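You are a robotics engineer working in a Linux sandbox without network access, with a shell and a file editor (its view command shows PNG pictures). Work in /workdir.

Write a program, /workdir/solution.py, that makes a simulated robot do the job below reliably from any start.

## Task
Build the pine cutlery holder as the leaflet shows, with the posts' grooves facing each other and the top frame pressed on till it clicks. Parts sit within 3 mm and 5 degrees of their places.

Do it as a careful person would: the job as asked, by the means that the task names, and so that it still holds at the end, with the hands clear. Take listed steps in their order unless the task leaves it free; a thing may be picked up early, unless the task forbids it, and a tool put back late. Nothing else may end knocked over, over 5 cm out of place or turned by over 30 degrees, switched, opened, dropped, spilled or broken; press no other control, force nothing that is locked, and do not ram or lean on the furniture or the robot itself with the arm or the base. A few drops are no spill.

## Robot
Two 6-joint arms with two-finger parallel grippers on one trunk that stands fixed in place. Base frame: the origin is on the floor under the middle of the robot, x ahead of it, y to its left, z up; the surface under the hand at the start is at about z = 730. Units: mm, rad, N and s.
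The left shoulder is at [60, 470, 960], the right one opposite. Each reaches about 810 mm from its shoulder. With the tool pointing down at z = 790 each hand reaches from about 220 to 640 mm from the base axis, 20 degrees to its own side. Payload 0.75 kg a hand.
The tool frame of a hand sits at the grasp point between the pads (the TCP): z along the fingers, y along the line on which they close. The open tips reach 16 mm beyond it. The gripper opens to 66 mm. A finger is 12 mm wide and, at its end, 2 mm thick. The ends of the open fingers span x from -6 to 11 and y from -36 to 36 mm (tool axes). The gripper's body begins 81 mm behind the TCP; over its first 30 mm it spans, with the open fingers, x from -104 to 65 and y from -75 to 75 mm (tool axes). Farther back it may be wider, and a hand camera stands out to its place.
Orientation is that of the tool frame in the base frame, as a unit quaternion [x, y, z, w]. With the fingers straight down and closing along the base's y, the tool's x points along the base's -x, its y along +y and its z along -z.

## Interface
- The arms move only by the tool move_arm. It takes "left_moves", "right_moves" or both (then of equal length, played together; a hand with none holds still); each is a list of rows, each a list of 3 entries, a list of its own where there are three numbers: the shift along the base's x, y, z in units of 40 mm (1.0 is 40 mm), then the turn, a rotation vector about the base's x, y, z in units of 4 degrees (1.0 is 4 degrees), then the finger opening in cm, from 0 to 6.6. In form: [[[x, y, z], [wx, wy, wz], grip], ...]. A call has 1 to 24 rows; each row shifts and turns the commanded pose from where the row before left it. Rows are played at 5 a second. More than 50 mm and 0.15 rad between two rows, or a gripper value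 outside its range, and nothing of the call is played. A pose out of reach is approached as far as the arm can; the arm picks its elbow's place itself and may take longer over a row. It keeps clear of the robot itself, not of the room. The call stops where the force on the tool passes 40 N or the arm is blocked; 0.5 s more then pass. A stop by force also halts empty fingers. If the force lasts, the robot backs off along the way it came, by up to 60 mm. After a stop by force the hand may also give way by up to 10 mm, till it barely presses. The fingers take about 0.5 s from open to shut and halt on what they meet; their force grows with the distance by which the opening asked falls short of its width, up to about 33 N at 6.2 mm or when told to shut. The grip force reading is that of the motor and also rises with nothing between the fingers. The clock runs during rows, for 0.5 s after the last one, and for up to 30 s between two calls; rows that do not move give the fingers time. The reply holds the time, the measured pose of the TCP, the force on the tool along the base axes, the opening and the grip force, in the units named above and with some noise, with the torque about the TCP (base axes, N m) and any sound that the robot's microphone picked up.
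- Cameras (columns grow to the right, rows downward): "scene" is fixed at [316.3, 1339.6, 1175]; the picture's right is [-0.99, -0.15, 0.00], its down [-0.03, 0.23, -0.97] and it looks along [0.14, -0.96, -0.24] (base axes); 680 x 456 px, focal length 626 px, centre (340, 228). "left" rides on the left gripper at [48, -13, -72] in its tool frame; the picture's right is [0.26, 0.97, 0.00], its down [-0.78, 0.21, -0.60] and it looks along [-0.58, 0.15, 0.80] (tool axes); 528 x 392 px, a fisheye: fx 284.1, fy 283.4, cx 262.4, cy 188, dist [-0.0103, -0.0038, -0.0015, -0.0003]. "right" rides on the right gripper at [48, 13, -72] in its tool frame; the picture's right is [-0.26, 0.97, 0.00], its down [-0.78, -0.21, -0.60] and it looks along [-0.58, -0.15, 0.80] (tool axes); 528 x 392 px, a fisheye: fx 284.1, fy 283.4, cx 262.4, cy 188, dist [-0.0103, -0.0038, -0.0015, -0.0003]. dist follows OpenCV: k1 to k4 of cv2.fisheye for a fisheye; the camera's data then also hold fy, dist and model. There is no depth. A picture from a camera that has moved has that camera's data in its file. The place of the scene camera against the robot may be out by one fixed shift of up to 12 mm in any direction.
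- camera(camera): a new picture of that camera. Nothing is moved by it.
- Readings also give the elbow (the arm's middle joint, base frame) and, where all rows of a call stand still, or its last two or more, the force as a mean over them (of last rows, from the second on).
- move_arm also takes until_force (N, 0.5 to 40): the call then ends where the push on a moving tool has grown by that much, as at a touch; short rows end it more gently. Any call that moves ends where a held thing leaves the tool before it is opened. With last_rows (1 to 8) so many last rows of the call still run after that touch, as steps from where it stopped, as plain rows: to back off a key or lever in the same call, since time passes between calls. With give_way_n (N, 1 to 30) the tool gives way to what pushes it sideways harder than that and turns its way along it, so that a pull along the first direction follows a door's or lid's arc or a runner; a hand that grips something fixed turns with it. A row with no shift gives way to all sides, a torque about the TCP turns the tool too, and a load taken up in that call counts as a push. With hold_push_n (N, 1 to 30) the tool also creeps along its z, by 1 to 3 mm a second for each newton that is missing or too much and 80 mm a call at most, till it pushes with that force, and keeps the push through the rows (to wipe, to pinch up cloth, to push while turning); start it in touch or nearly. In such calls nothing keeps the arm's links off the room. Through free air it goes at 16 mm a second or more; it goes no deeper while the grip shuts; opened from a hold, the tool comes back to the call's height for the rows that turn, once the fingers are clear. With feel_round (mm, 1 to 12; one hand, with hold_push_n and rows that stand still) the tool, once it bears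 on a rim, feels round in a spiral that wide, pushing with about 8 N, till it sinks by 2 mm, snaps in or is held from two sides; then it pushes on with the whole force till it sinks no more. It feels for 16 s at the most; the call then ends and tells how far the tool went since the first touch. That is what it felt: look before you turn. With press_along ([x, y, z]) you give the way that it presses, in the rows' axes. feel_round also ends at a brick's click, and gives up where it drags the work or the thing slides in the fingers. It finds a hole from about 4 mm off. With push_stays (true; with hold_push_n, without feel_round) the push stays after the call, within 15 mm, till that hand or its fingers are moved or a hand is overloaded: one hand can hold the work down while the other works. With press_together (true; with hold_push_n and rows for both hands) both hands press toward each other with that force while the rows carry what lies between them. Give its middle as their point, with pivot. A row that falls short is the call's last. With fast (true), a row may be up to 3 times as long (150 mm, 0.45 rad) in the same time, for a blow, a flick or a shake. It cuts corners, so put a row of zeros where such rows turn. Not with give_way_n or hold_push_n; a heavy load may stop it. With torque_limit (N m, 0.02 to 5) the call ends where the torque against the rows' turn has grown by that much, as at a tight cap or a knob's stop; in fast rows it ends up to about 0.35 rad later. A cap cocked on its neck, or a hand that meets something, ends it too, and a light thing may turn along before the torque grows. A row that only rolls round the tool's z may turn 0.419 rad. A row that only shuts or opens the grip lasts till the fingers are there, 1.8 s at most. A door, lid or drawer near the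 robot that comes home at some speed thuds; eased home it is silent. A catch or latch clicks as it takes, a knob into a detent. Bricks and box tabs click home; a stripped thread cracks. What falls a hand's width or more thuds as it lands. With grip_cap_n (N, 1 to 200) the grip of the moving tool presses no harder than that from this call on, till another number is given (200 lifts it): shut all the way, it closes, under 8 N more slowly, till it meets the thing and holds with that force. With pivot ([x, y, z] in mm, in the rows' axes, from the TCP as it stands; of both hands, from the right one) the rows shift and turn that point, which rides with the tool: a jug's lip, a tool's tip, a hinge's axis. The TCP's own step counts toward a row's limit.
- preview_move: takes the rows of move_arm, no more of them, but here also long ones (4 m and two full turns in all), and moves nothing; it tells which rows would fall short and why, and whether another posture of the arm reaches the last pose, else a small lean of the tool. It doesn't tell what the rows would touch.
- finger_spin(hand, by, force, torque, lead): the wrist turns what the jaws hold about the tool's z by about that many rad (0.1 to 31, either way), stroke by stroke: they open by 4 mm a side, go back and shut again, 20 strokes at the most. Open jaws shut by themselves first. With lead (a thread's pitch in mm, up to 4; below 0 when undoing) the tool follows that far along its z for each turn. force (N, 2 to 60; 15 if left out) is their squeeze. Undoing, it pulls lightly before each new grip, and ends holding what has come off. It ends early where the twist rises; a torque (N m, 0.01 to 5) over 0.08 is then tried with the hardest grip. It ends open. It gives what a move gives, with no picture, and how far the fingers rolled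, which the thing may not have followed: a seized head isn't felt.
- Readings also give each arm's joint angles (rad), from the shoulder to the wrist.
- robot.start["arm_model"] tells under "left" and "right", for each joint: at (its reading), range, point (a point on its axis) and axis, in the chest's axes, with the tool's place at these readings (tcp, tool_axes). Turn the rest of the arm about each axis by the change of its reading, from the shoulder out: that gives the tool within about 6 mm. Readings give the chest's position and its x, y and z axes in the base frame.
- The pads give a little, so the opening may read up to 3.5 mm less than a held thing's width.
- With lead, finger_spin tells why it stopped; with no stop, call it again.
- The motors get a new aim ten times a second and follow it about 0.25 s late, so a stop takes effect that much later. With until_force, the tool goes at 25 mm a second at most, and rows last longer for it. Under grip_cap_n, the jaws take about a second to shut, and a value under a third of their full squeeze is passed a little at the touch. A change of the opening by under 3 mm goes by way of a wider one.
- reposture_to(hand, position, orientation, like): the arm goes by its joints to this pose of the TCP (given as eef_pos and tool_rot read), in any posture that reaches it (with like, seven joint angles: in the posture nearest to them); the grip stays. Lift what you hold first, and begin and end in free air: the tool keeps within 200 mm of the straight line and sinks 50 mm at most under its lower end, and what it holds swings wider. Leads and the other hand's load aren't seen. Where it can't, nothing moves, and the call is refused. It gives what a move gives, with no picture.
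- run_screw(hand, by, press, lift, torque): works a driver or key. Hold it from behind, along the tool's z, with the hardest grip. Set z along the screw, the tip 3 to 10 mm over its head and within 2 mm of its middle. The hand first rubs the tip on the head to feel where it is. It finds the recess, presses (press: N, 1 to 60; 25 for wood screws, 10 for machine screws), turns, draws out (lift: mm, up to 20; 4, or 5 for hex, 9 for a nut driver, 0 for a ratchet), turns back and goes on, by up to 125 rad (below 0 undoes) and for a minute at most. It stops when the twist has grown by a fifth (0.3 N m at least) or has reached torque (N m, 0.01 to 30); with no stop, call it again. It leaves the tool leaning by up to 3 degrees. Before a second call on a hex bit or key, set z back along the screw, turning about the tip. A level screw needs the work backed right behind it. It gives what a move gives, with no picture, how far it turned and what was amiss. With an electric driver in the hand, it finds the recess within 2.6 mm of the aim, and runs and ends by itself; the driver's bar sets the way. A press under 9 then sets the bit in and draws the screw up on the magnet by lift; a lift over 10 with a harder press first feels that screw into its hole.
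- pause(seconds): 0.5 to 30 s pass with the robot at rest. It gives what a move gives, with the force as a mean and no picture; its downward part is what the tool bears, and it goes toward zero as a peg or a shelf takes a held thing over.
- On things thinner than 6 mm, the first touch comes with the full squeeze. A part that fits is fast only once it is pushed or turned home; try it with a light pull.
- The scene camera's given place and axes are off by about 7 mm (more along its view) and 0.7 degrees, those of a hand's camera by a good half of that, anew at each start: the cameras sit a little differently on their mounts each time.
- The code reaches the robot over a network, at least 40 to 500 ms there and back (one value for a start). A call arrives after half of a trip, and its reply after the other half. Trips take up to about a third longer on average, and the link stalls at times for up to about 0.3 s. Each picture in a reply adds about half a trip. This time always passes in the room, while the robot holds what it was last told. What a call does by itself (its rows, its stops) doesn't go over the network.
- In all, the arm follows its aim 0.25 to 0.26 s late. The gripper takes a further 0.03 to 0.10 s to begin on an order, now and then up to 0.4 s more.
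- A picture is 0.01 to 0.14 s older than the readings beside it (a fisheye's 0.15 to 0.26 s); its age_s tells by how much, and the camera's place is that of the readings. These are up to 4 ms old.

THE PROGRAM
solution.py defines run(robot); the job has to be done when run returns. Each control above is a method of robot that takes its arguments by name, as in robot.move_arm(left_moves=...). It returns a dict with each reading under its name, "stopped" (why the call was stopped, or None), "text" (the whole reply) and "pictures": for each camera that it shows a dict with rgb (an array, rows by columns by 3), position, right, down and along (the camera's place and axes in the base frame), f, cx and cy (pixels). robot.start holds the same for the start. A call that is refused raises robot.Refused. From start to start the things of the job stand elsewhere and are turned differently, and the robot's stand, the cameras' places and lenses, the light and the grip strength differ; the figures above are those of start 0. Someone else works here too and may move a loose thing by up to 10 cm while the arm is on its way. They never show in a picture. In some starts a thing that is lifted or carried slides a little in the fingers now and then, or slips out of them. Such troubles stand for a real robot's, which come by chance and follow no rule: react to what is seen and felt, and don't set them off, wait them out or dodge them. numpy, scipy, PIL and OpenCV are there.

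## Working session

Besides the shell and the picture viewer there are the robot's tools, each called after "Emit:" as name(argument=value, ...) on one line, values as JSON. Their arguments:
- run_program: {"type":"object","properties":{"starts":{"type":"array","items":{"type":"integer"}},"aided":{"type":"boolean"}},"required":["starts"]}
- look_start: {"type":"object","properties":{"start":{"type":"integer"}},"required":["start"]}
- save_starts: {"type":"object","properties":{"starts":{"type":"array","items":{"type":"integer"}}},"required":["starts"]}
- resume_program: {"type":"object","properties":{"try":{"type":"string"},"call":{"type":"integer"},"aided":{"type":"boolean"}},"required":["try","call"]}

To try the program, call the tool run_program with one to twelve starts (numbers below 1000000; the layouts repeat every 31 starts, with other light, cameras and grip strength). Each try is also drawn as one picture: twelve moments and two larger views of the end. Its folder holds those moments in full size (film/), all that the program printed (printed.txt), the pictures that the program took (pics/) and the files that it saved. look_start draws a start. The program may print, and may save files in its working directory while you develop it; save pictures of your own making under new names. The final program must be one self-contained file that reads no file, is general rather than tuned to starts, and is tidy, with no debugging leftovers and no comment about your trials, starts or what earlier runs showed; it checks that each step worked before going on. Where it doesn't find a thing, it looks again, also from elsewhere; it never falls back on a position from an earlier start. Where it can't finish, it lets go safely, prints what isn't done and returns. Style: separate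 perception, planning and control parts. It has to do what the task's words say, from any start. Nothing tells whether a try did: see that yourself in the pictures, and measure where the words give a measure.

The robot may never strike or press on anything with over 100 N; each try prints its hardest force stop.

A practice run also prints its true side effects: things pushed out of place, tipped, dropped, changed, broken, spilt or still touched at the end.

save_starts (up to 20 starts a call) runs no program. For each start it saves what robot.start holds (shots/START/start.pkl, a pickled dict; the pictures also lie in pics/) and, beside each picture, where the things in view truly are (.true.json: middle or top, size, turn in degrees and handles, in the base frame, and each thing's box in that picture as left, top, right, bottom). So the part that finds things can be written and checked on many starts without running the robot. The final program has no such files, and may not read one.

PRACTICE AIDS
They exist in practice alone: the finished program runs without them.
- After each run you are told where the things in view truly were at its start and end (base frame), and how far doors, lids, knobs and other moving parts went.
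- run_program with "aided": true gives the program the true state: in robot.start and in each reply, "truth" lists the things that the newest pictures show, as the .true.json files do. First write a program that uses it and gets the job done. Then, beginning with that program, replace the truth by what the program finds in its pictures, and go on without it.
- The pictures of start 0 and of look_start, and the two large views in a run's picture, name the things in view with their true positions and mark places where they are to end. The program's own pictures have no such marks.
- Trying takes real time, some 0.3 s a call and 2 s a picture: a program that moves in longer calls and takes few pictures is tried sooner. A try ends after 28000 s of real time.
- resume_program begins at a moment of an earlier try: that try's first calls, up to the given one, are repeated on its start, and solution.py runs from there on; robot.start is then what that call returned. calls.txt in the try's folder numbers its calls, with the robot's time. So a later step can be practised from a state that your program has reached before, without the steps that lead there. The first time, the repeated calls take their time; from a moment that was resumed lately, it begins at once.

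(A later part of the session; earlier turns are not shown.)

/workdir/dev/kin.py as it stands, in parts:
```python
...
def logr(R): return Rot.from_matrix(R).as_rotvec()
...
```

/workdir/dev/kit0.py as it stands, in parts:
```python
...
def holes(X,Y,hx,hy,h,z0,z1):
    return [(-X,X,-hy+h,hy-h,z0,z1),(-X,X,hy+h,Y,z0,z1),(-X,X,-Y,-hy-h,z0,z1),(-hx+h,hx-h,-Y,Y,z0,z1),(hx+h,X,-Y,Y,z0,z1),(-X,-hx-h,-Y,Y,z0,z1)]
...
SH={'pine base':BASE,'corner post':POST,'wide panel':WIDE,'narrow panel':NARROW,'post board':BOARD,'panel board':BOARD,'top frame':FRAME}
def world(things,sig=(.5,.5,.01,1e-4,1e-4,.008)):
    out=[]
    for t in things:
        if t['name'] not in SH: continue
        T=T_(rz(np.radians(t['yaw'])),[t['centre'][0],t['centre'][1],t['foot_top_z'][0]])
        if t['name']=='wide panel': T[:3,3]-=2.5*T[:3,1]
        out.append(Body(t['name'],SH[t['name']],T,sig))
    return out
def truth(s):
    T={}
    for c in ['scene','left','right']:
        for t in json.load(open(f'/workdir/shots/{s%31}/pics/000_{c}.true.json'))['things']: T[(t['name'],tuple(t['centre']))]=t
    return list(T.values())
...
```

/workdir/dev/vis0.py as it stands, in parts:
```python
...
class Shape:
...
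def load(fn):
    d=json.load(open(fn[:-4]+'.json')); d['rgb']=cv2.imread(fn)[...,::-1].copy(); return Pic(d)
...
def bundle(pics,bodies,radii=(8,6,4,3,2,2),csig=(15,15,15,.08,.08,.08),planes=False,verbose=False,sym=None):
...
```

View /workdir/start0/pics/000_scene.png

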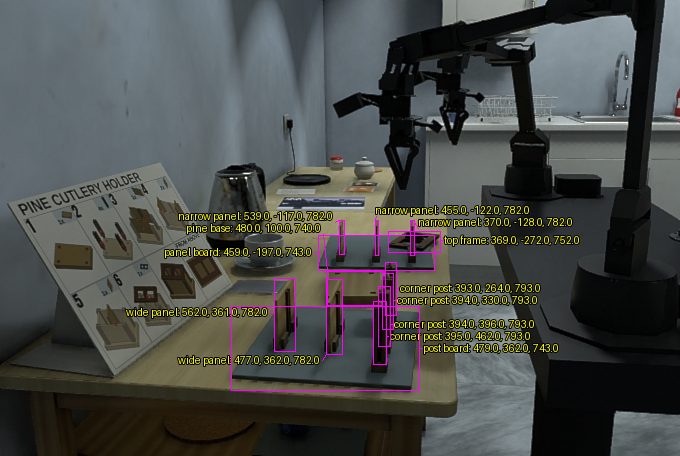

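```bash
cd /workdir; cat dev/overview.py dev/show.py dev/zoom.py dev/sheet.py; python dev/overview.py; ls runs/007_start0 runs/007_start0/pics runs/006_start0/pics runs/004_start0/pics; cat solution.py
```

```text
import pickle,json,numpy as np,cv2,glob
for s in range(31):
    try: d=pickle.load(open(f'shots/{s}/start.pkl','rb'))
    except: continue
    T={}
    for c in ['scene','left','right']:
        for t in json.load(open(f'shots/{s}/pics/000_{c}.true.json'))['things']:
            T[(t['name'],tuple(t['centre']))]=t
    print(s,'cam',d['pictures']['scene']['position'],d['pictures']['scene']['f'],'L',d['left_eef_pos'],'R',d['right_eef_pos'], d['chest position'])
    print('   ',' | '.join(f"{t['name']} {[int(x) for x in t['centre']]} {int(t['yaw'])}" for k,t in sorted(T.items()) if t['name'] in('pine base','post board','panel board','top frame')), 'posts',[int(t['yaw']) for k,t in sorted(T.items()) if t['name']=='corner post'], set(t['name'] for t in T.values())-{'pine base','post board','panel board','top frame','corner post','wide panel','narrow panel'})
import sys,cv2,glob,numpy as np
sys.path.insert(0,'dev')
from sheet import sheet
# usage: show.py out cols scale files...
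fs=sys.argv[4:]
ims=[]
for f in fs:
    i=cv2.imread(f)[...,::-1].copy()
    cv2.putText(i,f.split('/')[-1][:-4],(5,15),0,0.5,(255,255,0),1)
    ims.append(i)
sheet(ims,int(sys.argv[2]),'view/'+sys.argv[1]+'.png',float(sys.argv[3]))
import sys,cv2,numpy as np
sys.path.insert(0,'dev')
from sheet import sheet
# zoom.py out cols scale gamma  file:x0,y0,x1,y1 ...
ims=[];sc=float(sys.argv[3]);g=float(sys.argv[4])
for a in sys.argv[5:]:
    f,b=a.split(':'); x0,y0,x1,y1=map(int,b.split(','))
    i=cv2.imread(f)[...,::-1][y0:y1,x0:x1]
    i=(255*(i/255.)**g).astype(np.uint8)
    i=cv2.resize(i,None,fx=sc,fy=sc,interpolation=cv2.INTER_CUBIC)
    for x in range((x0+19)//20*20,x1,20): cv2.putText(i,str(x),(int((x-x0+.5)*sc),10),0,0.35,(0,255,255),1); cv2.line(i,(int((x-x0+.5)*sc),0),(int((x-x0+.5)*sc),6),(0,255,255))
    for y in range((y0+19)//20*20,y1,20): cv2.putText(i,str(y),(8,int((y-y0+.5)*sc)+4),0,0.35,(0,255,255),1); cv2.line(i,(0,int((y-y0+.5)*sc)),(6,int((y-y0+.5)*sc)),(0,255,255))
    ims.append(i)
sheet(ims,int(sys.argv[2]),'view/'+sys.argv[1]+'.png')
import pickle,numpy as np,cv2,sys
def sheet(ims,cols,fn,scale=1.0):
    ims=[cv2.resize(i,None,fx=scale,fy=scale,interpolation=cv2.INTER_AREA if scale<1 else cv2.INTER_CUBIC) for i in ims]
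    h=max(i.shape[0] for i in ims);w=max(i.shape[1] for i in ims)
    rows=(len(ims)+cols-1)//cols
    o=np.zeros((h*rows,w*cols,3),np.uint8)
    for k,i in enumerate(ims): o[k//cols*h:k//cols*h+i.shape[0],k%cols*w:k%cols*w+i.shape[1]]=i
    cv2.imwrite(fn,o[...,::-1])
if __name__=='__main__':
    D=[pickle.load(open(f'shots/{s}/start.pkl','rb')) for s in range(31)]
    sheet([d['pictures']['scene']['rgb'] for d in D[:16]],4,'view/scene_a.png',0.7)
    sheet([d['pictures']['scene']['rgb'] for d in D[16:]],4,'view/scene_b.png',0.7)
    sheet([d['pictures']['left']['rgb'] for d in D[:12]],4,'view/left_a.png',0.9)
    sheet([D[0]['pictures']['scene']['rgb'][150:390,0:250]],1,'view/leaf0.png',4)
0 cam [ 316.3 1339.6 1175. ] 626.4 L [372.2, 301.5, 1006.5] R [283.5, -49.7, 1039.2] [-0.0, -0.1, 959.9]
    panel board [459, -197, 743] -86 | pine base [480, 100, 740] 98 | post board [479, 362, 743] -90 | top frame [369, -272, 752] -107 posts [0, 180, -90, 0] set()
1 cam [ 215.2 -944.9 1235.8] 523.5 L [345.4, 70.2, 964.8] R [362.1, -291.6, 1074.2] [0.2, 0.1, 960.0]
    panel board [447, -436, 743] -93 | pine base [470, -154, 740] 118 | post board [462, 148, 743] -90 | top frame [360, -480, 752] -94 posts [-90, 0, 0, -180] {'silver sachet'}
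2 cam [ 149.7  738.9 1194.1] 626.4 L [339.4, 97.4, 1034.4] R [373.7, -185.0, 997.4] [0.1, -0.0, 960.2]
    panel board [405, -340, 743] -90 | pine base [428, -59, 740] -43 | post board [394, 202, 743] -89 | top frame [436, -494, 751] 67 posts [1, -179, -89, 1] {'saucer', 'cup', 'silver sachet'}
3 cam [  53.1  812.9 1248. ] 626.4 L [362.8, 270.8, 1061.7] R [283.7, -48.7, 944.3] [0.1, -0.1, 960.0]
    panel board [355, -230, 743] -98 | pine base [457, 28, 740] -89 | post board [408, 306, 743] -86 | top frame [446, -329, 752] 109 posts [4, -86, -176, 4] {'silver sachet', 'cup', 'saucer'}
4 cam [  97.5 -817.7 1247.8] 580.5 L [341.8, 242.2, 1051.3] R [283.7, -43.9, 943.9] [0.0, -0.1, 960.1]
    panel board [297, -232, 743] -94 | pine base [307, 54, 740] -152 | post board [313, 312, 743] -93 | top frame [353, -370, 752] -171 posts [-3, 177, -93, -3] {'silver sachet', 'cup', 'saucer'}
5 cam [-266.3  290.7 1240.2] 621.5 L [342.3, 86.6, 1041.9] R [351.4, -225.4, 990.1] [0.1, -0.1, 960.0]
    panel board [455, -340, 743] -90 | pine base [468, -100, 740] 158 | post board [471, 151, 743] -87 | top frame [416, -437, 752] 106 posts [3, -87, -177, 3] {'cup', 'saucer'}
6 cam [-317.6  286.3 1082.3] 587.1 L [283.1, 59.0, 1045.0] R [361.9, -207.6, 1031.0] [0.0, -0.1, 959.9]
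    panel board [447, -381, 743] -84 | pine base [522, -74, 740] 10 | post board [450, 172, 743] -91 | top frame [411, -493, 752] -131 posts [-1, 179, -91, -1] {'cup'}
7 cam [  96.8  783.7 1283.2] 614.1 L [361.8, 209.0, 1030.7] R [270.4, -102.2, 1068.0] [-0.0, 0.2, 959.9]
    panel board [403, -308, 743] -92 | pine base [496, -8, 740] 76 | post board [429, 268, 743] -89 | top frame [519, -358, 752] -154 posts [1, -89, -179, 1] set()
8 cam [ 344.3 -871.7 1239.1] 611.6 L [367.2, 199.7, 1035.2] R [326.9, -132.2, 989.3] [-0.0, -0.0, 960.0]
    panel board [505, -290, 743] -90 | pine base [532, -41, 740] 3 | post board [514, 251, 743] -89 | top frame [581, -331, 752] 17 posts [1, -89, -179, 1] set()
9 cam [  60.5  743.2 1149.8] 605.6 L [282.6, 62.0, 1054.0] R [302.2, -183.5, 1070.0] [0.1, 0.0, 960.0]
    panel board [355, -340, 743] -90 | pine base [360, -67, 740] 102 | post board [392, 199, 743] -90 | top frame [428, -389, 752] 177 posts [0, -180, -90, 0] {'cup', 'saucer'}
10 cam [ 144.2  803.2 1253.5] 535.1 L [344.9, 74.3, 995.0] R [438.7, -326.4, 1022.6] [0.0, 0.1, 960.1]
    panel board [309, -331, 743] -89 | pine base [382, -103, 740] -4 | post board [302, 154, 743] -92 | top frame [418, -400, 752] 164 posts [-2, 178, -92, -2] {'kettle lid', 'kettle switch', 'cup'}
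11 cam [-318.5 -608.3 1293.8] 626.4 L [392.3, 282.6, 1045.8] R [343.8, -76.5, 986.2] [0.1, 0.1, 960.0]
    panel board [300, -243, 743] -93 | pine base [379, 22, 740] 129 | post board [309, 289, 743] -90 | top frame [359, -309, 752] -111 posts [0, 180, -90, 0] {'saucer', 'cup', 'silver sachet'}
12 cam [ 135.   895.5 1125.9] 626.4 L [428.3, 365.0, 1070.5] R [351.0, -20.9, 997.8] [-0.0, 0.1, 960.0]
    panel board [365, -200, 743] -85 | pine base [386, 93, 740] 173 | post board [401, 364, 743] -86 | top frame [416, -304, 752] 71 posts [4, -86, -176, 4] {'saucer', 'cup', 'silver sachet'}
13 cam [   19.7 -1279.2  1362.6] 626.4 L [283.2, 60.6, 1069.0] R [417.6, -320.2, 1063.7] [-0.1, 0.1, 960.0]
    panel board [453, -385, 743] -97 | pine base [497, -101, 740] -37 | post board [513, 163, 743] -94 | top frame [382, -487, 752] -84 posts [-4, 176, -94, -4] {'cup', 'saucer'}
14 cam [ 162.4  871.3 1045.4] 572.3 L [425.3, 317.5, 986.1] R [286.5, -28.1, 1058.2] [-0.0, 0.1, 960.0]
    panel board [457, -175, 743] -82 | pine base [523, 66, 740] -173 | post board [440, 331, 743] -91 | top frame [418, -268, 752] -162 posts [-1, 179, -91, -1] {'cutlery holder leaflet', 'silver sachet'}
15 cam [ 331.2  828.7 1077.7] 522.5 L [273.3, 94.8, 1058.0] R [325.0, -137.4, 1024.6] [0.1, -0.1, 960.0]
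    panel board [355, -326, 743] -91 | pine base [359, -62, 740] 3 | post board [406, 223, 743] -90 | top frame [438, -407, 752] -62 posts [0, 180, -90, 0] {'silver sachet', 'cup', 'saucer'}
16 cam [  -11.5 -1262.   1451.9] 626.4 L [350.3, 36.6, 990.8] R [353.9, -222.4, 1047.4] [0.0, 0.1, 960.0]
    panel board [452, -399, 743] -94 | pine base [523, -130, 740] 171 | post board [506, 138, 743] -106 | top frame [470, -507, 752] 40 posts [-16, 164, -106, -16] {'silver sachet'}
17 cam [  70.9  832.4 1249.5] 586.4 L [332.8, 253.5, 1054.6] R [452.9, -717.7, 927.1] [0.0, -0.2, 959.9]
    pine base [562, 65, 740] 37 | post board [527, 336, 743] -86 | top frame [572, -254, 752] -54 posts [4, -86, -176, 4] {'car leaflet'}
18 cam [  82.3  846.4 1206. ] 568.3 L [448.0, 325.5, 967.9] R [277.2, -81.0, 1047.3] [0.2, 0.0, 959.8]
    panel board [361, -247, 743] -87 | pine base [413, 41, 740] 25 | post board [365, 295, 743] -87 | top frame [310, -302, 752] -22 posts [3, -87, -177, 3] {'cutlery holder leaflet', 'cup', 'silver sachet'}
19 cam [ 264.8 -731.1 1136.8] 577.4 L [344.4, 290.2, 1041.4] R [279.4, -70.7, 1047.7] [-0.0, 0.0, 960.0]
    panel board [505, -190, 743] -90 | pine base [497, 90, 740] 8 | post board [518, 362, 743] -94 | top frame [444, -247, 752] 6 posts [-4, 176, -94, -4] set()
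20 cam [ 138.6  920.  1157.4] 551.9 L [390.3, 260.1, 1037.0] R [286.3, -30.1, 1038.8] [0.0, 0.1, 960.1]
    panel board [307, -205, 743] -91 | pine base [365, 34, 740] 172 | post board [333, 336, 743] -108 | top frame [275, -299, 752] 166 posts [-18, 162, -108, -18] {'cutlery holder leaflet', 'cup', 'silver sachet'}
21 cam [ 370.2  732.1 1289.5] 568.3 L [347.3, 66.0, 1021.8] R [336.1, -248.8, 1045.1] [0.1, -0.2, 959.8]
    panel board [502, -357, 743] -90 | pine base [535, -110, 740] -159 | post board [514, 161, 743] -88 | top frame [455, -453, 752] 164 posts [2, -88, -178, 2] set()
22 cam [  95.7  739.1 1291.5] 558.8 L [284.5, 54.4, 1064.1] R [444.6, -298.1, 977.4] [0.0, -0.1, 959.7]
    panel board [361, -355, 743] -89 | pine base [347, -68, 740] 23 | top frame [360, -491, 752] -156 posts [5, -85, -175, 5] {'kettle lid', 'kettle switch', 'cup', 'saucer'}
23 cam [ -46.2 1076.3 1273.3] 626.4 L [342.3, 85.7, 1007.0] R [349.6, -228.3, 1036.3] [-0.1, 0.1, 960.0]
    panel board [364, -329, 743] -94 | pine base [412, -76, 740] 22 | post board [365, 210, 743] -86 | top frame [473, -391, 752] 133 posts [4, -86, -176, 4] {'silver sachet', 'cup', 'saucer'}
24 cam [ 286.3 -859.  1117.1] 626.4 L [325.2, 138.9, 1036.3] R [338.0, -99.5, 985.0] [-0.1, -0.0, 959.9]
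    panel board [507, -276, 743] -97 | pine base [566, -14, 740] -165 | post board [539, 240, 743] -90 | top frame [452, -303, 752] -176 posts [0, 180, -90, 0] set()
25 cam [  -15.8 -1220.4  1231.1] 626.4 L [399.0, 209.1, 982.5] R [269.0, -104.4, 1057.8] [-0.0, 0.0, 960.0]
    panel board [421, -282, 743] -95 | pine base [422, -1, 740] 24 | post board [417, 269, 743] -93 | top frame [354, -370, 752] 142 posts [-3, 177, -93, -3] {'cutlery holder leaflet', 'silver sachet'}
26 cam [ 180.1  937.9 1127.6] 626.4 L [343.7, 238.3, 1053.8] R [341.4, -86.7, 990.2] [-0.1, -0.0, 960.1]
    panel board [355, -240, 743] -90 | pine base [455, 8, 740] 93 | post board [370, 290, 743] -76 | top frame [309, -283, 752] 161 posts [14, -76, -166, 14] {'saucer', 'cup', 'silver sachet'}
27 cam [ 157.3 -982.1 1255.7] 578.4 L [343.3, 80.7, 993.7] R [393.9, -331.2, 1064.4] [0.1, -0.1, 960.1]
    panel board [415, -405, 743] -82 | pine base [460, -94, 740] -177 | post board [392, 155, 743] -90 | top frame [461, -495, 752] 139 posts [-180, -90, 0, 0] {'saucer', 'cup', 'silver sachet'}
28 cam [-245.9  363.9 1261.4] 602.6 L [344.0, 81.7, 1030.8] R [418.4, -367.6, 987.1] [-0.1, -0.1, 960.0]
    panel board [357, -399, 743] -88 | pine base [389, -122, 740] -92 | post board [391, 149, 743] -90 | top frame [300, -510, 752] 132 posts [0, 180, -90, 0] {'kettle lid', 'cup', 'saucer'}
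29 cam [ 128.5  801.3 1118.3] 626.4 L [312.7, 166.1, 1048.6] R [321.4, -147.3, 1033.1] [0.0, 0.1, 960.0]
    panel board [352, -308, 743] -90 | pine base [369, -32, 740] 74 | post board [380, 234, 743] -95 | top frame [462, -369, 752] 142 posts [-5, 175, -95, -5] {'saucer', 'cup', 'silver sachet'}
30 cam [-304.1  411.8 1115. ] 604.0 L [336.0, 110.5, 1024.9] R [314.1, -162.4, 1033.6] [-0.1, -0.0, 960.2]
    panel board [415, -351, 743] -83 | pine base [403, -77, 740] 163 | post board [435, 194, 743] -96 | top frame [536, -384, 752] 21 posts [-6, 174, -96, -6] {'cup'}
runs/004_start0/pics:
000_left.json
000_left.png
000_right.json
000_right.png
000_scene.json
000_scene.png
002_left.json
002_left.png
004_left.json
004_left.png
006_left.json
006_left.png
009_left.json
009_left.png
011_left.json
011_left.png
014_left.json
014_left.png
016_left.json
016_left.png
018_left.json
018_left.png
021_left.json
021_left.png
023_left.json
023_left.png
025_left.json
025_left.png
028_left.json
028_left.png
033_right.json
033_right.png
035_right.json
035_right.png
037_right.json
037_right.png
041_right.json
041_right.png
044_right.json
044_right.png

runs/006_start0/pics:
000_left.json
000_left.png
000_right.json
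000_right.png
000_scene.json
000_scene.png
006_left.json
006_left.png
011_left.json
011_left.png
016_left.json
016_left.png
020_left.json
020_left.png
025_left.json
025_left.png
031_left.json
031_left.png
033_left.json
033_left.png
036_left.json
036_left.png
039_left.json
039_left.png
043_right.json
043_right.png
044_left.json
044_left.png
049_right.json
049_right.png
050_left.json
050_left.png
055_right.json
055_right.png
056_left.json
056_left.png
061_right.json
061_right.png
062_left.json
062_left.png
066_right.json
066_right.png
068_left.json
068_left.png
073_right.json
073_right.png
075_right.json
075_right.png
079_right.json
079_right.png
081_right.json
081_right.png
085_right.json
085_right.png
087_right.json
087_right.png

runs/007_start0:
calls.txt
film
film.png
log.pkl
pics
printed.txt
solution.py

runs/007_start0/pics:
000_left.json
000_left.png
000_right.json
000_right.png
000_scene.json
000_scene.png
010_left.json
010_left.png
014_right.json
014_right.png
015_right.json
015_right.png
016_right.json
016_right.png
019_right.json
019_right.png
020_right.json
020_right.png
021_right.json
021_right.png
025_right.json
025_right.png
026_right.json
026_right.png
027_right.json
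027_right.png
032_left.json
032_left.png
035_left.json
035_left.png
037_left.json
037_left.png
039_left.json
039_left.png
042_left.json
042_left.png
044_left.json
044_left.png
046_left.json
046_left.png
048_left.json
048_left.png
051_left.json
051_left.png
053_left.json
053_left.png
055_left.json
055_left.png
059_left.json
059_left.png
062_left.json
062_left.png
066_left.json
066_left.png
069_left.json
069_left.png
073_left.json
073_left.png
076_left.json
076_left.png
080_left.json
080_left.png
083_left.json
083_left.png
087_left.json
087_left.png
090_left.json
090_left.png
094_left.json
094_left.png
097_left.json
097_left.png
import sys; sys.path.insert(0,'/workdir/dev')
from simple import *
def run(robot):
    log=[]; rng=np.random.default_rng(1)
    A={s:Arm(robot,s,log) for s in('left','right')}
    def jgo(a,q,n=None,hold=0,tag=''):
        q0=ik(a.side,a.T); T1=fk(a.side,q)
        n=n or int(max(1,np.ceil(np.linalg.norm(T1[:3,3]-a.T[:3,3])/25),np.ceil(np.abs(q-q0).sum()/.12)))
        rows=[];T=a.T
        for k in range(1,n+1):
            U=fk(a.side,q0+(q-q0)*k/n); rows.append([list((U[:3,3]-T[:3,3])/40),list(np.degrees(logr(U[:3,:3]@T[:3,:3].T))/4),a.g]); T=U
        rows+=[[[0,0,0],[0,0,0],a.g]]*hold
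        while rows:
            o=robot.move_arm(**{a.side+'_moves':rows[:24]}); rows=rows[24:]
            if o['stopped'] or extra(o): print(o['stopped'],extra(o))
        a.T=T; log.append((tag,a.side,T.copy(),o))
    for s,sg in(('left',1),('right',-1)):
        o=A['right' if s=='left' else 'left']; o.go(tool([330,-sg*380,1000],sg*15),quiet=True)
        a=A[s]
        for k in range(45):
            while True:
                r=rng.uniform(330,700); az=rng.uniform(-65,-5)*sg; lean=rng.uniform(0,45)
                T=tool([60+r*np.cos(np.radians(az)),sg*470+r*np.sin(np.radians(az)),rng.uniform(900,960)],az+rng.uniform(-40,40),lean)
                q=ik(s,T)
                if q is not None and q[2]>.6 and q[4]>.45 and T[0,3]<560 and T[0,3]>250 and sg*T[1,3]>-120: break
            jgo(a,q+rng.choice([-1,1],6)*.05); jgo(a,q,n=4,hold=4,tag='id')
        if s=='left':
            T=tool([450,60,890],-45,25); q=ik(s,T)
            for n in (1,4,20):
                for k in range(6):
                    jgo(a,ik(s,T_(None,[0,0,50])@T)); jgo(a,ik(s,T_(None,[0,0,10])@T),n=6,tag=f'pre{n}'); jgo(a,q,n=n,tag=f'rep{n}')
            for k in range(15): jgo(a,ik(s,T_(None,[0,0,-.3*k])@T),n=1,tag='tiny')
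    pickle.dump(log,open('log.pkl','wb'))
```

```bash
cd /workdir; python dev/show.py a 3 1.0 runs/004_start0/pics/0{02,06,11,16,21,25}_left.png runs/004_start0/pics/0{33,37,44}_right.png; python dev/show.py b 3 1.0 runs/006_start0/pics/0{20,31,39,44,56,68}_left.png runs/006_start0/pics/0{43,55,66}_right.png
```

```text
(no output)
```

View /workdir/view/a.png

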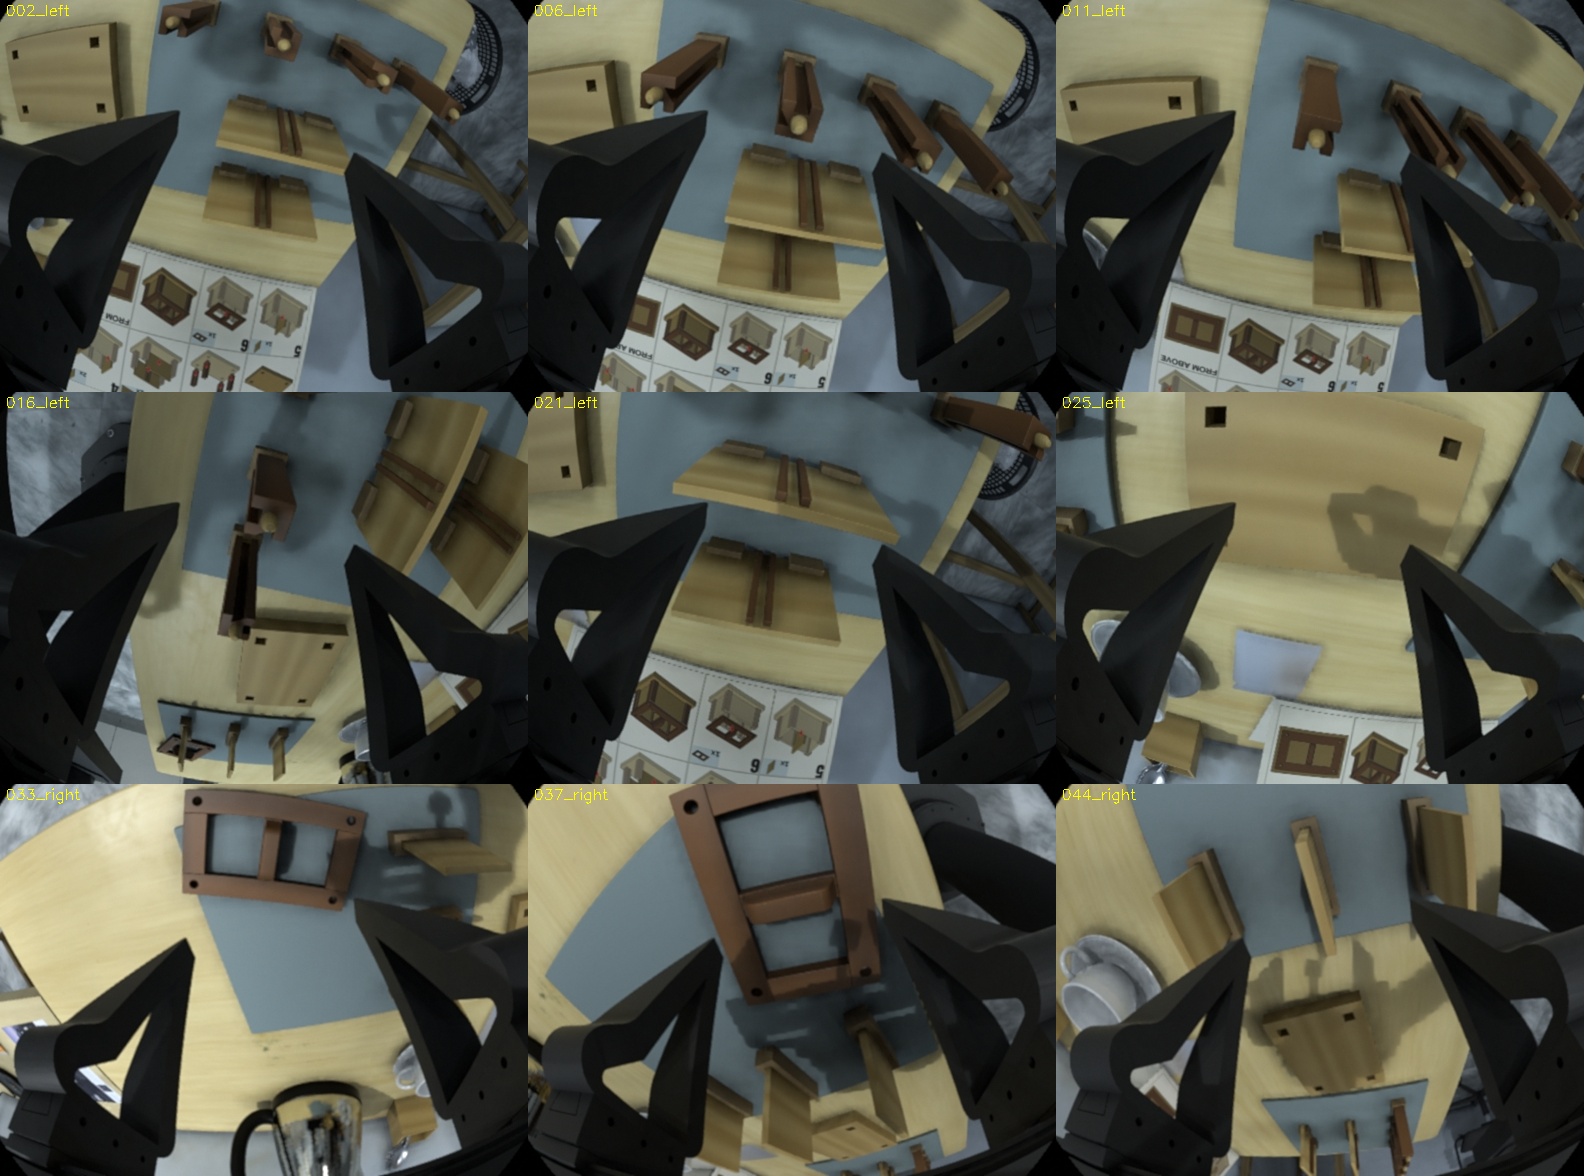

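View /workdir/view/b.png

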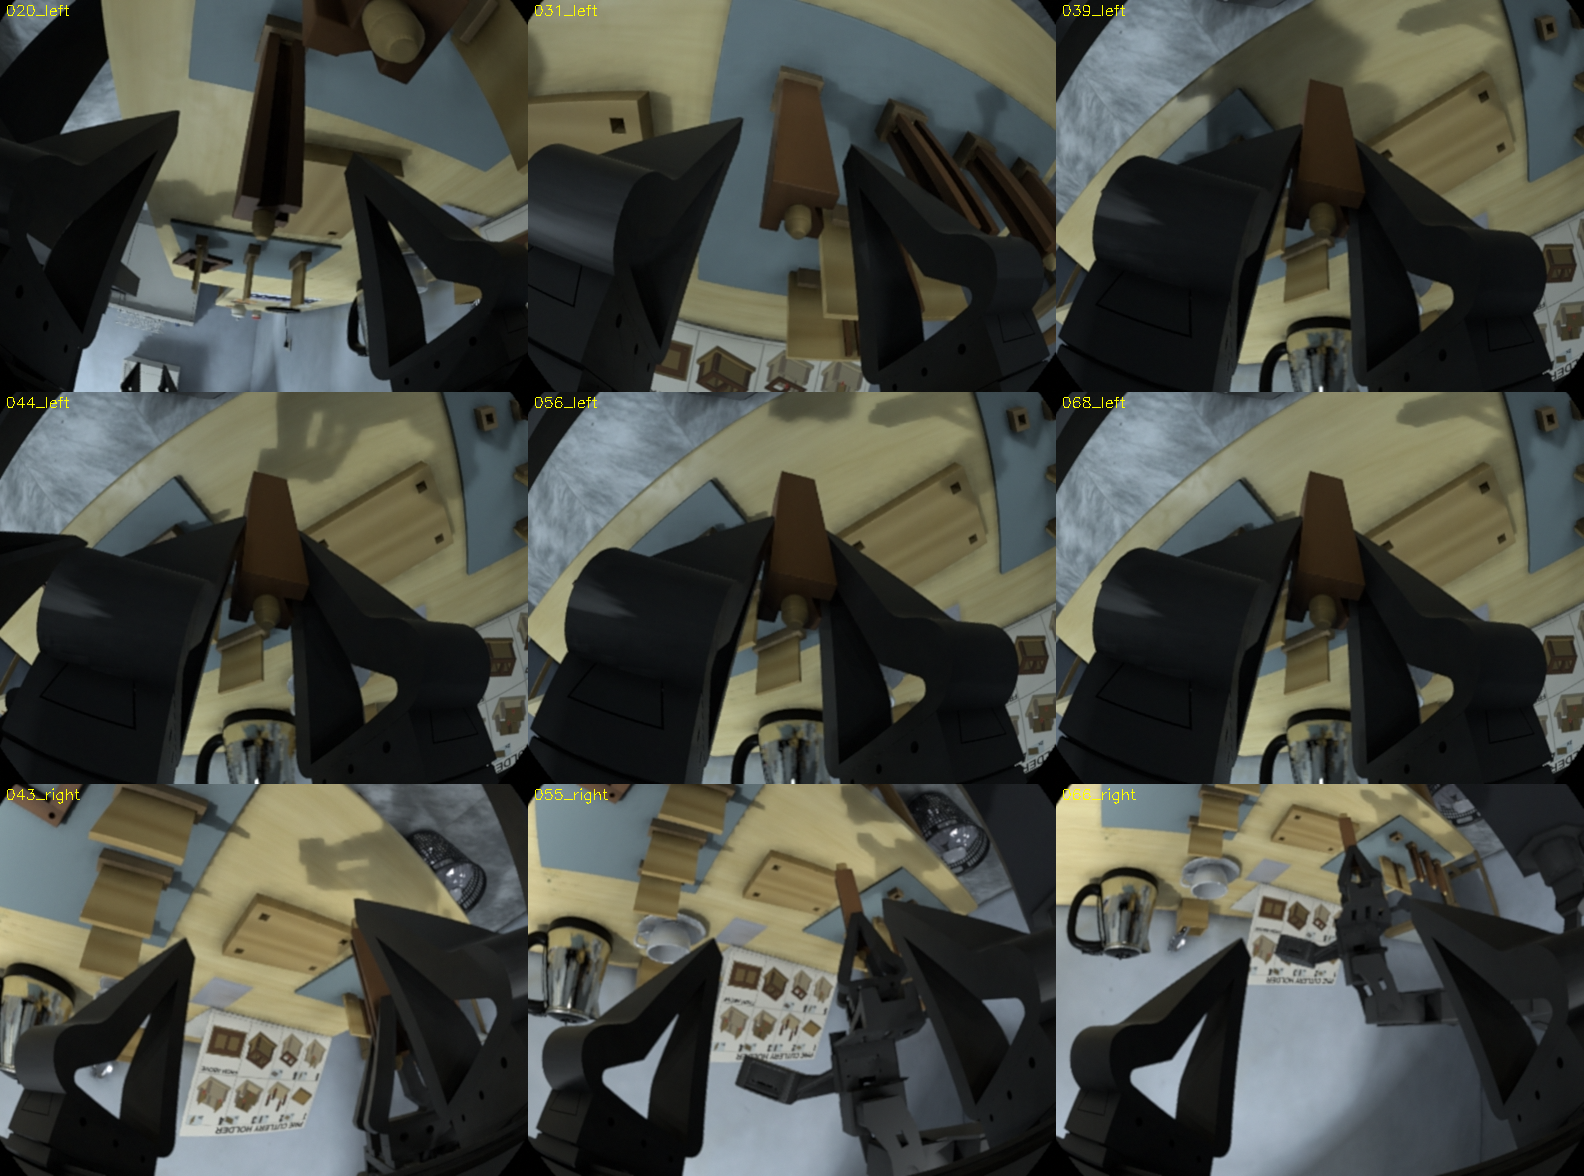

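View /workdir/view/leaf0.png

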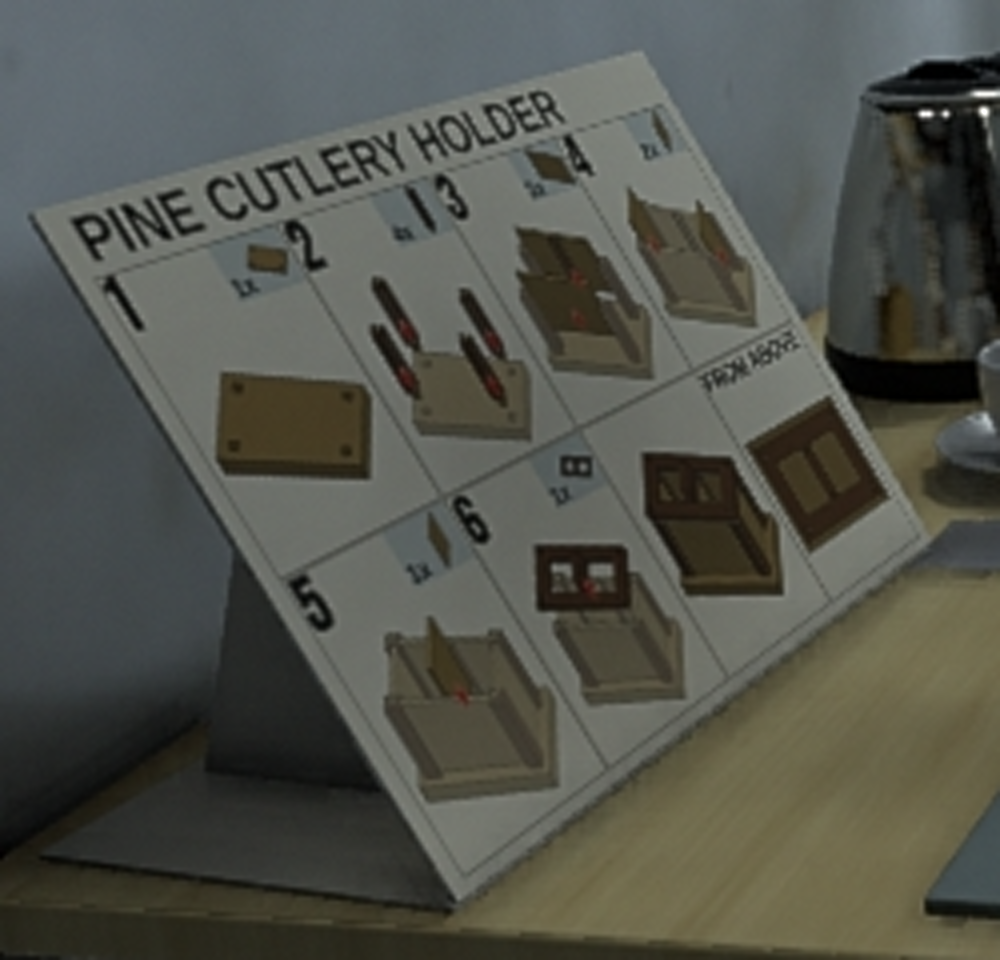

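```bash
cd /workdir; cat dev/t1.py dev/t2.py dev/t3.py; cat runs/007_start0/solution.py; python - <<'E'
import sys; sys.path.insert(0,'dev')
from kit0 import *
np.set_printoptions(suppress=True,precision=1,linewidth=220)
for s in range(31):
    th=truth(s); B={t['name']:t for t in th}
    line=f'{s:2d} '
    for bn,names in(('post board',('corner post','wide panel')),('panel board',('narrow panel',))):
        if bn not in B: continue
        b=B[bn]; R=rz(np.radians(b['yaw']))
        for n in names:
            L=sorted([tuple(np.r_[((np.array(t['centre'])-b['centre'])@R)[:2].round(0),(t['yaw']-b['yaw'])%360].astype(int).tolist()) for t in th if t['name']==n])
            line+=str(L).replace(' ','')+' '
    print(line)
print(truth(0))
E
```

```text
from kit0 import *
from sheet import sheet
import glob,pickle
np.set_printoptions(suppress=True)
W=world(truth(0)); ps=[]
for f in sorted(glob.glob('runs/004_start0/pics/*t.png')):
    p=load(f); coarse(p,W); q=bundle([p],[Body(b.name,b.shape,b.T) for b in W],radii=(4,3,2,2)); print(f[-12:],err(p),round(q,2)); ps.append(p)
pickle.dump(ps,open('dev/ps1.pkl','wb'))
sheet([draw(ps[k],W,1.8) for k in (4,9,12,16)],2,'view/a.png')
from kit0 import *
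from sheet import sheet
import glob,pickle
np.set_printoptions(suppress=True,linewidth=200)
log=pickle.load(open('runs/007_start0/log.pkl','rb'))
ps=[];prev=None;meta=[]
for k,(tag,side,T,o) in enumerate(log):
    if tag=='pic' and side=='left' and k>20:
        ps.append(Pic(o['pictures']['left'])); meta.append(log[k-1])
W=[b for b in world(o['truth']+[t for t in truth(0) if t['name']=='pine base' and 0]) if not(b.name=='corner post' and b.T[2,3]>750)]
coarse(ps[0],W); bundle(ps[:1],W,radii=(4,3,2))
for p in ps[1:]: p.T=ps[0].T@inv(ps[0].T0)@p.T0
bundle(ps,W,radii=(4,3,2,2),verbose=True)
for p,m in zip(ps,meta):
    Tt=p.T@inv(p.T0)@read_T(m[3],'left')
    Tr=read_T(m[3],'left'); C=inv(Tr)@p.T0
    print(m[0],(Tt[:3,3]-Tr[:3,3]).round(2),((ik('left',Tt)-ik('left',Tr))*1e3).round(1),C[:3,3].round(1),m[3]['left_contact_force'])
sheet([draw(ps[k],W,1.8) for k in (0,15)],2,'view/a.png')
from vis0 import *
from simple import mount
p=load('runs/004_start0/pics/028_left.png')
def bp(side,uv,y):
    p.T=mount(side); r=p.ray(np.array(uv,float)); o=p.T[:3,3]; return (o+r*((y-o[1])/r[:,1])[:,None])[:,[0,2]].round(1).tolist()
print('L-',bp('left',[(179,111),(177,135),(90,342),(83,166),(52,156),(10,210),(157,150),(83,332)],-33))
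print('L+',bp('left',[(354,153),(345,173),(372,368),(453,239),(480,245),(503,290),(366,195),(389,366)],33))
print('L+40',bp('left',[(324,145),(315,166),(335,370),(408,233),(440,240),(467,275),(332,188),(351,370)],20.1))
print('R-',bp('right',[(186,154),(194,174),(174,365),(97,240),(72,243),(54,285),(177,196),(158,359)],-33))
print('R+',bp('right',[(354,115),(356,137),(444,332),(449,167),(377,153),(447,320)],33))
# triangulate tip from openings
def tri(obs):
    A=[];b=[]
    for side,uv,dy in obs:
        p.T=mount(side); r=p.ray(np.array([uv],float))[0]; o=p.T[:3,3]-[0,dy,0]; M=np.eye(3)-np.outer(r,r); A.append(M); b.append(M@o)
    return np.linalg.lstsq(np.concatenate(A),np.concatenate(b),rcond=None)[0].round(1)
print(tri([('left',(179,111),-33),('left',(214,117),-20.1),('left',(245,124),-8.6)]),tri([('left',(354,153),33),('left',(324,145),20.1)]))
print('outer', tri([('left',(52,156),-33),('left',(122,172),-20.1),('left',(205,190),-8.6)]), tri([('left',(25,143),-20.1),('left',(85,156),-8.6)]))
import pickle
# tip pixel over starts
for side,c in(('left',[(179,111),(354,153)]),('right',[(186,154),(354,115)])):
  out=[]
  for s in range(31):
    im=pickle.load(open(f'shots/{s}/start.pkl','rb'))['pictures'][side]['rgb'].astype(int)
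    m=cv2.morphologyEx(((im.max(2)<62)&(im[...,0]-im[...,2]<10)).astype(np.uint8),cv2.MORPH_OPEN,np.ones((3,3)))
    n,lab=cv2.connectedComponents(m); row=[]
    for (x,y),seed,dr in zip(c,([(120,160),(400,210)] if side=='left' else [(140,215),(410,165)]),([(1,-1),(-.5,-1)] if side=='left' else [(.5,-1),(-1,-1)])):
        v,u=np.nonzero(lab==lab[seed[1],seed[0]]); k=(np.abs(u-x)<30)&(np.abs(v-y)<30); u,v=u[k],v[k]; j=np.argmax(u*dr[0]+v*dr[1]); row+=[u[j],v[j]]
    out.append(row)
  out=np.array(out); print(side,np.median(out,0),out.std(0)); print(out.T)
import sys; sys.path.insert(0,'/workdir/dev')
from simple import *
def run(robot):
    log=[]
    L=Arm(robot,'left',log); R=Arm(robot,'right',log)
    R.go(tool([300,-300,1000],45))
    L.go(tool([394,266,900]),hold=2)
    L.go(tool([394,265,818]),hold=2,step=15)
    L.go(L.T,0)
    L.go(tool([397,263,832]),step=10)
    L.go(tool([397,263,960])); 
    T=tool([330,90,900],-70,80)
    L.go(T,hold=3); L.pic()
    tip=T[:3,3]+T[:3,2]*78
    for roll in (0,90,45):
        L.go(T@T_(rz(np.radians(roll))),hold=3)
        for dist,yaw,lean in ((75,20,0),(75,60,0)):
            R.go(look('right',tip,dist+60,yaw,lean,22)); R.go(look('right',tip,dist,yaw,lean,22),hold=2); R.pic()
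            R.go(look('right',tip,dist+60,yaw,lean,22))
        R.go(look('right',T[:3,3]-T[:3,2]*20,200,20,0,12),hold=2); R.pic()
        R.go(look('right',tip,150,20,0,22))
    R.go(tool([300,-300,1000],45))
    # jitter test
    T=tool([440,130,870],-45,20)
    L.go(tool([440,130,930],-45,20)); L.go(T,hold=2,tag='j'); L.pic()
    for i in range(5):
        o=robot.pause(seconds=1); L.show(o,'pause'); log.append(('pause','left',T,o)); L.pic()
    for i in range(5): L.go(T,tag='j'); L.pic()
    for d in ([10,10,0],[-10,-10,0],[10,-10,0],[-10,10,0],[0,0,30],[0,0,-25]):
        L.go(T_(None,d)@T,hold=1); L.go(T,hold=2,tag='j'); L.pic()
    for w in np.r_[np.eye(3),-np.eye(3)]:
        L.go(T@T_(rot(w*.1)),hold=1); L.go(T,hold=2,tag='j'); L.pic()
    pickle.dump(log,open('log.pkl','wb'))
 0 [(-100,-84,90),(-34,-85,0),(32,-85,270),(98,-86,90)] [(0,-2,180),(1,83,180)] [(-75,-84,0),(-75,1,0),(-74,85,0)] 
 1 [(-99,-86,90),(-33,-86,0),(33,-85,270),(99,-85,90)] [(0,-3,180),(0,82,180)] [(-76,85,0),(-75,-85,0),(-75,0,0)] 
 2 [(-100,-84,90),(-34,-84,0),(32,-86,270),(98,-86,90)] [(0,-3,180),(0,82,180)] [(-75,-85,0),(-75,0,0),(-75,85,0)] 
 3 [(-100,-85,90),(-34,-85,0),(31,-85,270),(97,-85,90)] [(0,-3,180),(0,82,180)] [(-76,85,0),(-75,-85,0),(-75,0,0)] 
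 4 [(-99,-85,90),(-33,-85,0),(33,-84,270),(100,-84,90)] [(0,-2,180),(0,82,180)] [(-75,0,0),(-75,84,0),(-74,-85,0)] 
 5 [(-101,-84,90),(-34,-84,0),(32,-85,270),(98,-85,90)] [(0,-2,180),(0,82,180)] [(-75,-85,0),(-75,0,0),(-75,85,0)] 
 6 [(-101,-85,90),(-35,-86,0),(31,-85,270),(98,-86,90)] [(0,-3,180),(1,82,180)] [(-76,84,0),(-74,-86,0),(-74,0,0)] 
 7 [(-100,-85,90),(-34,-85,0),(32,-86,270),(98,-85,90)] [(-1,82,180),(0,-3,180)] [(-75,-85,0),(-75,0,0),(-74,85,0)] 
 8 [(-100,-85,90),(-33,-85,0),(33,-86,270),(99,-86,90)] [(0,-3,180),(0,82,180)] [(-75,-85,0),(-75,0,0),(-75,85,0)] 
 9 [(-100,-86,90),(-34,-85,0),(32,-85,270),(98,-84,90)] [(-1,83,180),(0,-2,180)] [(-75,-85,0),(-75,0,0),(-75,85,0)] 
10 [(-100,-86,90),(-34,-85,0),(32,-85,270),(98,-86,90)] [(0,-3,180),(0,82,180)] [(-75,-85,0),(-75,0,0),(-75,85,0)] 
11 [(-101,-85,90),(-35,-85,0),(31,-86,270),(97,-86,90)] [(0,-3,180),(1,82,180)] [(-75,-85,0),(-75,84,0),(-74,0,0)] 
12 [(-101,-84,90),(-35,-85,0),(31,-84,270),(97,-85,90)] [(0,-2,180),(0,83,180)] [(-75,-85,0),(-75,85,0),(-74,-1,0)] 
13 [(-100,-84,90),(-34,-85,0),(32,-85,270),(98,-85,90)] [(0,-2,180),(0,82,180)] [(-75,-85,0),(-75,0,0),(-74,85,0)] 
14 [(-101,-85,90),(-35,-85,0),(31,-85,270),(98,-85,90)] [(0,-2,180),(1,82,180)] [(-76,-85,0),(-75,-1,0),(-75,85,0)] 
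15 [(-100,-85,90),(-34,-85,0),(32,-85,270),(98,-85,90)] [(0,-2,180),(0,83,180)] [(-75,-84,0),(-75,1,0),(-75,86,0)] 
16 [(-100,-85,90),(-34,-85,0),(32,-85,270),(98,-85,90)] [(0,82,180),(1,-2,180)] [(-76,84,0),(-75,-85,0),(-75,-1,0)] 
17 [(-100,-85,90),(-34,-85,0),(32,-84,270),(98,-84,90)] [(0,-3,180),(0,82,180)] 
18 [(-101,-84,90),(-34,-84,0),(32,-85,270),(98,-85,90)] [(0,-2,180),(0,83,180)] [(-76,-84,0),(-75,1,0),(-75,86,0)] 
19 [(-100,-84,90),(-34,-85,0),(32,-85,270),(97,-85,90)] [(0,-2,180),(1,82,180)] [(-75,-85,0),(-75,0,0),(-75,85,0)] 
20 [(-100,-85,90),(-34,-85,0),(32,-84,270),(98,-85,90)] [(-1,83,180),(0,-2,180)] [(-76,-85,0),(-75,0,0),(-75,85,0)] 
21 [(-100,-86,90),(-34,-86,0),(32,-85,270),(98,-84,90)] [(0,-3,180),(0,82,180)] [(-75,-85,0),(-75,0,0),(-75,85,0)] 
22 [(-77,84,0),(-75,-86,0),(-75,-1,0)] 
23 [(-100,-85,90),(-34,-85,0),(32,-85,270),(98,-86,90)] [(0,-3,180),(1,82,180)] [(-76,85,0),(-75,-85,0),(-75,0,0)] 
24 [(-100,-84,90),(-34,-85,0),(32,-85,270),(98,-85,90)] [(0,-2,180),(1,83,180)] [(-76,0,0),(-76,84,0),(-74,-86,0)] 
25 [(-100,-85,90),(-34,-85,0),(33,-85,270),(99,-85,90)] [(0,-3,180),(0,82,180)] [(-76,85,0),(-75,-85,0),(-75,0,0)] 
26 [(-100,-85,90),(-34,-85,0),(33,-84,270),(99,-84,90)] [(0,-2,180),(0,82,180)] [(-75,-85,0),(-75,0,0),(-75,85,0)] 
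27 [(-100,-85,90),(-34,-85,0),(32,-85,270),(98,-84,90)] [(-1,83,180),(0,-2,180)] [(-76,1,0),(-75,-84,0),(-75,85,0)] 
28 [(-100,-84,90),(-34,-85,0),(32,-85,270),(98,-85,90)] [(0,-2,180),(1,83,180)] [(-75,0,0),(-75,85,0),(-74,-85,0)] 
29 [(-100,-86,90),(-34,-85,0),(33,-85,270),(99,-85,90)] [(-1,82,180),(0,-3,180)] [(-75,-85,0),(-75,0,0),(-75,85,0)] 
30 [(-101,-84,90),(-34,-84,0),(31,-85,270),(97,-85,90)] [(-1,-2,180),(0,82,180)] [(-75,-1,0),(-75,84,0),(-74,-86,0)] 
[{'name': 'pine base', 'centre': [480.0, 100.0, 740.0], 'size': [160.0, 110.0, 20.0], 'yaw': 98.0, 'tilt': 0, 'foot_top_z': [730.0, 750.0], 'box': [327, 100, 430, 191]}, {'name': 'corner post', 'centre': [395.0, 462.0, 793.0], 'size': [18.0, 18.0, 109.0], 'yaw': 0.0, 'tilt': 0, 'foot_top_z': [738.0, 847.0], 'box': [537, 92, 573, 128]}, {'name': 'corner post', 'centre': [394.0, 396.0, 793.0], 'size': [18.0, 18.0, 109.0], 'yaw': -90.0, 'tilt': 0, 'foot_top_z': [738.0, 847.0], 'box': [518, 91, 560, 130]}, {'name': 'corner post', 'centre': [394.0, 330.0, 793.0], 'size': [18.0, 18.0, 109.0], 'yaw': 180.0, 'tilt': 0, 'foot_top_z': [738.0, 847.0], 'box': [495, 91, 539, 130]}, {'name': 'corner post', 'centre': [393.0, 264.0, 793.0], 'size': [18.0, 18.0, 109.0], 'yaw': 0.0, 'tilt': 0, 'foot_top_z': [738.0, 847.0], 'box': [468, 91, 513, 132]}, {'name': 'wide panel', 'centre': [477.0, 362.0, 782.0], 'size': [115.0, 11.0, 88.0], 'yaw': 90.0, 'tilt': 0, 'foot_top_z': [738.0, 825.0], 'box': [478, 128, 528, 153]}, {'name': 'wide panel', 'centre': [562.0, 361.0, 782.0], 'size': [115.0, 11.0, 88.0], 'yaw': 90.0, 'tilt': 0, 'foot_top_z': [738.0, 825.0]}, {'name': 'narrow panel', 'centre': [370.0, -128.0, 782.0], 'size': [65.0, 6.0, 88.0], 'yaw': -86.0, 'tilt': 0, 'foot_top_z': [738.0, 825.0], 'box': [191, 104, 248, 144]}, {'name':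 'narrow panel', 'centre': [455.0, -122.0, 782.0], 'size': [65.0, 6.0, 88.0], 'yaw': -86.0, 'tilt': 0, 'foot_top_z': [738.0, 825.0], 'box': [216, 155, 264, 196]}, {'name': 'narrow panel', 'centre': [539.0, -117.0, 782.0], 'size': [65.0, 6.0, 88.0], 'yaw': -86.0, 'tilt': 0, 'foot_top_z': [738.0, 825.0], 'box': [235, 197, 277, 236]}, {'name': 'top frame', 'centre': [369.0, -272.0, 752.0], 'size': [146.0, 94.0, 28.0], 'yaw': -107.0, 'tilt': 0, 'foot_top_z': [738.0, 766.0], 'box': [91, 91, 188, 161]}, {'name': 'post board', 'centre': [479.0, 362.0, 743.0], 'size': [290.0, 270.0, 26.0], 'yaw': -90.0, 'tilt': 0, 'foot_top_z': [730.0, 756.0], 'box': [423, 25, 565, 156]}, {'name': 'panel board', 'centre': [459.0, -197.0, 743.0], 'size': [290.0, 270.0, 26.0], 'yaw': -86.0, 'tilt': 0, 'foot_top_z': [730.0, 756.0], 'box': [94, 63, 301, 228]}]
```

```bash
cd /workdir; cat > dev/t4.py <<'E'
from kit0 import *
import kit0
from sheet import sheet
import pickle
np.set_printoptions(suppress=True)
kit0.SH['pine base']=Shape(holes(80,55,62,37,5.3,0,20)+[(-80,80,-55,55,0,7.5)],step=1.5)
W=world(truth(0)); ps=pickle.load(open('dev/ps1.pkl','rb'))
bundle(ps,W,radii=(4,3,2,2),planes=True,verbose=True)
for b in W: print(b.name,b.T[:3,3].round(2),np.degrees(logr(b.T[:3,:3])).round(1))
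pickle.dump((ps,W),open('dev/ps2.pkl','wb'))
E
PYTHONPATH=dev python dev/t4.py; python dev/zoom.py a 3 5 0.6 runs/004_start0/pics/025_left.png:130,0,200,60 runs/004_start0/pics/025_left.png:360,25,430,85 runs/004_start0/pics/037_right.png:130,0,200,60 runs/007_start0/pics/014_right.png:200,40,300,120 runs/007_start0/pics/019_right.png:200,40,300,120 runs/007_start0/pics/025_right.png:200,40,300,120 runs/006_start0/pics/020_left.png:300,0,410,90 runs/006_start0/pics/031_left.png:220,170,320,250 runs/006_start0/pics/020_left.png:220,170,320,250
```

```text
Traceback (most recent call last):
  File "/workdir/dev/t4.py", line 1, in <module>
    from kit0 import *
  File "/workdir/dev/kit0.py", line 1, in <module>
    from vis0 import *
  File "/workdir/dev/vis0.py", line 4, in <module>
    import cv2, json
ModuleNotFoundError: No module named 'cv2'
```

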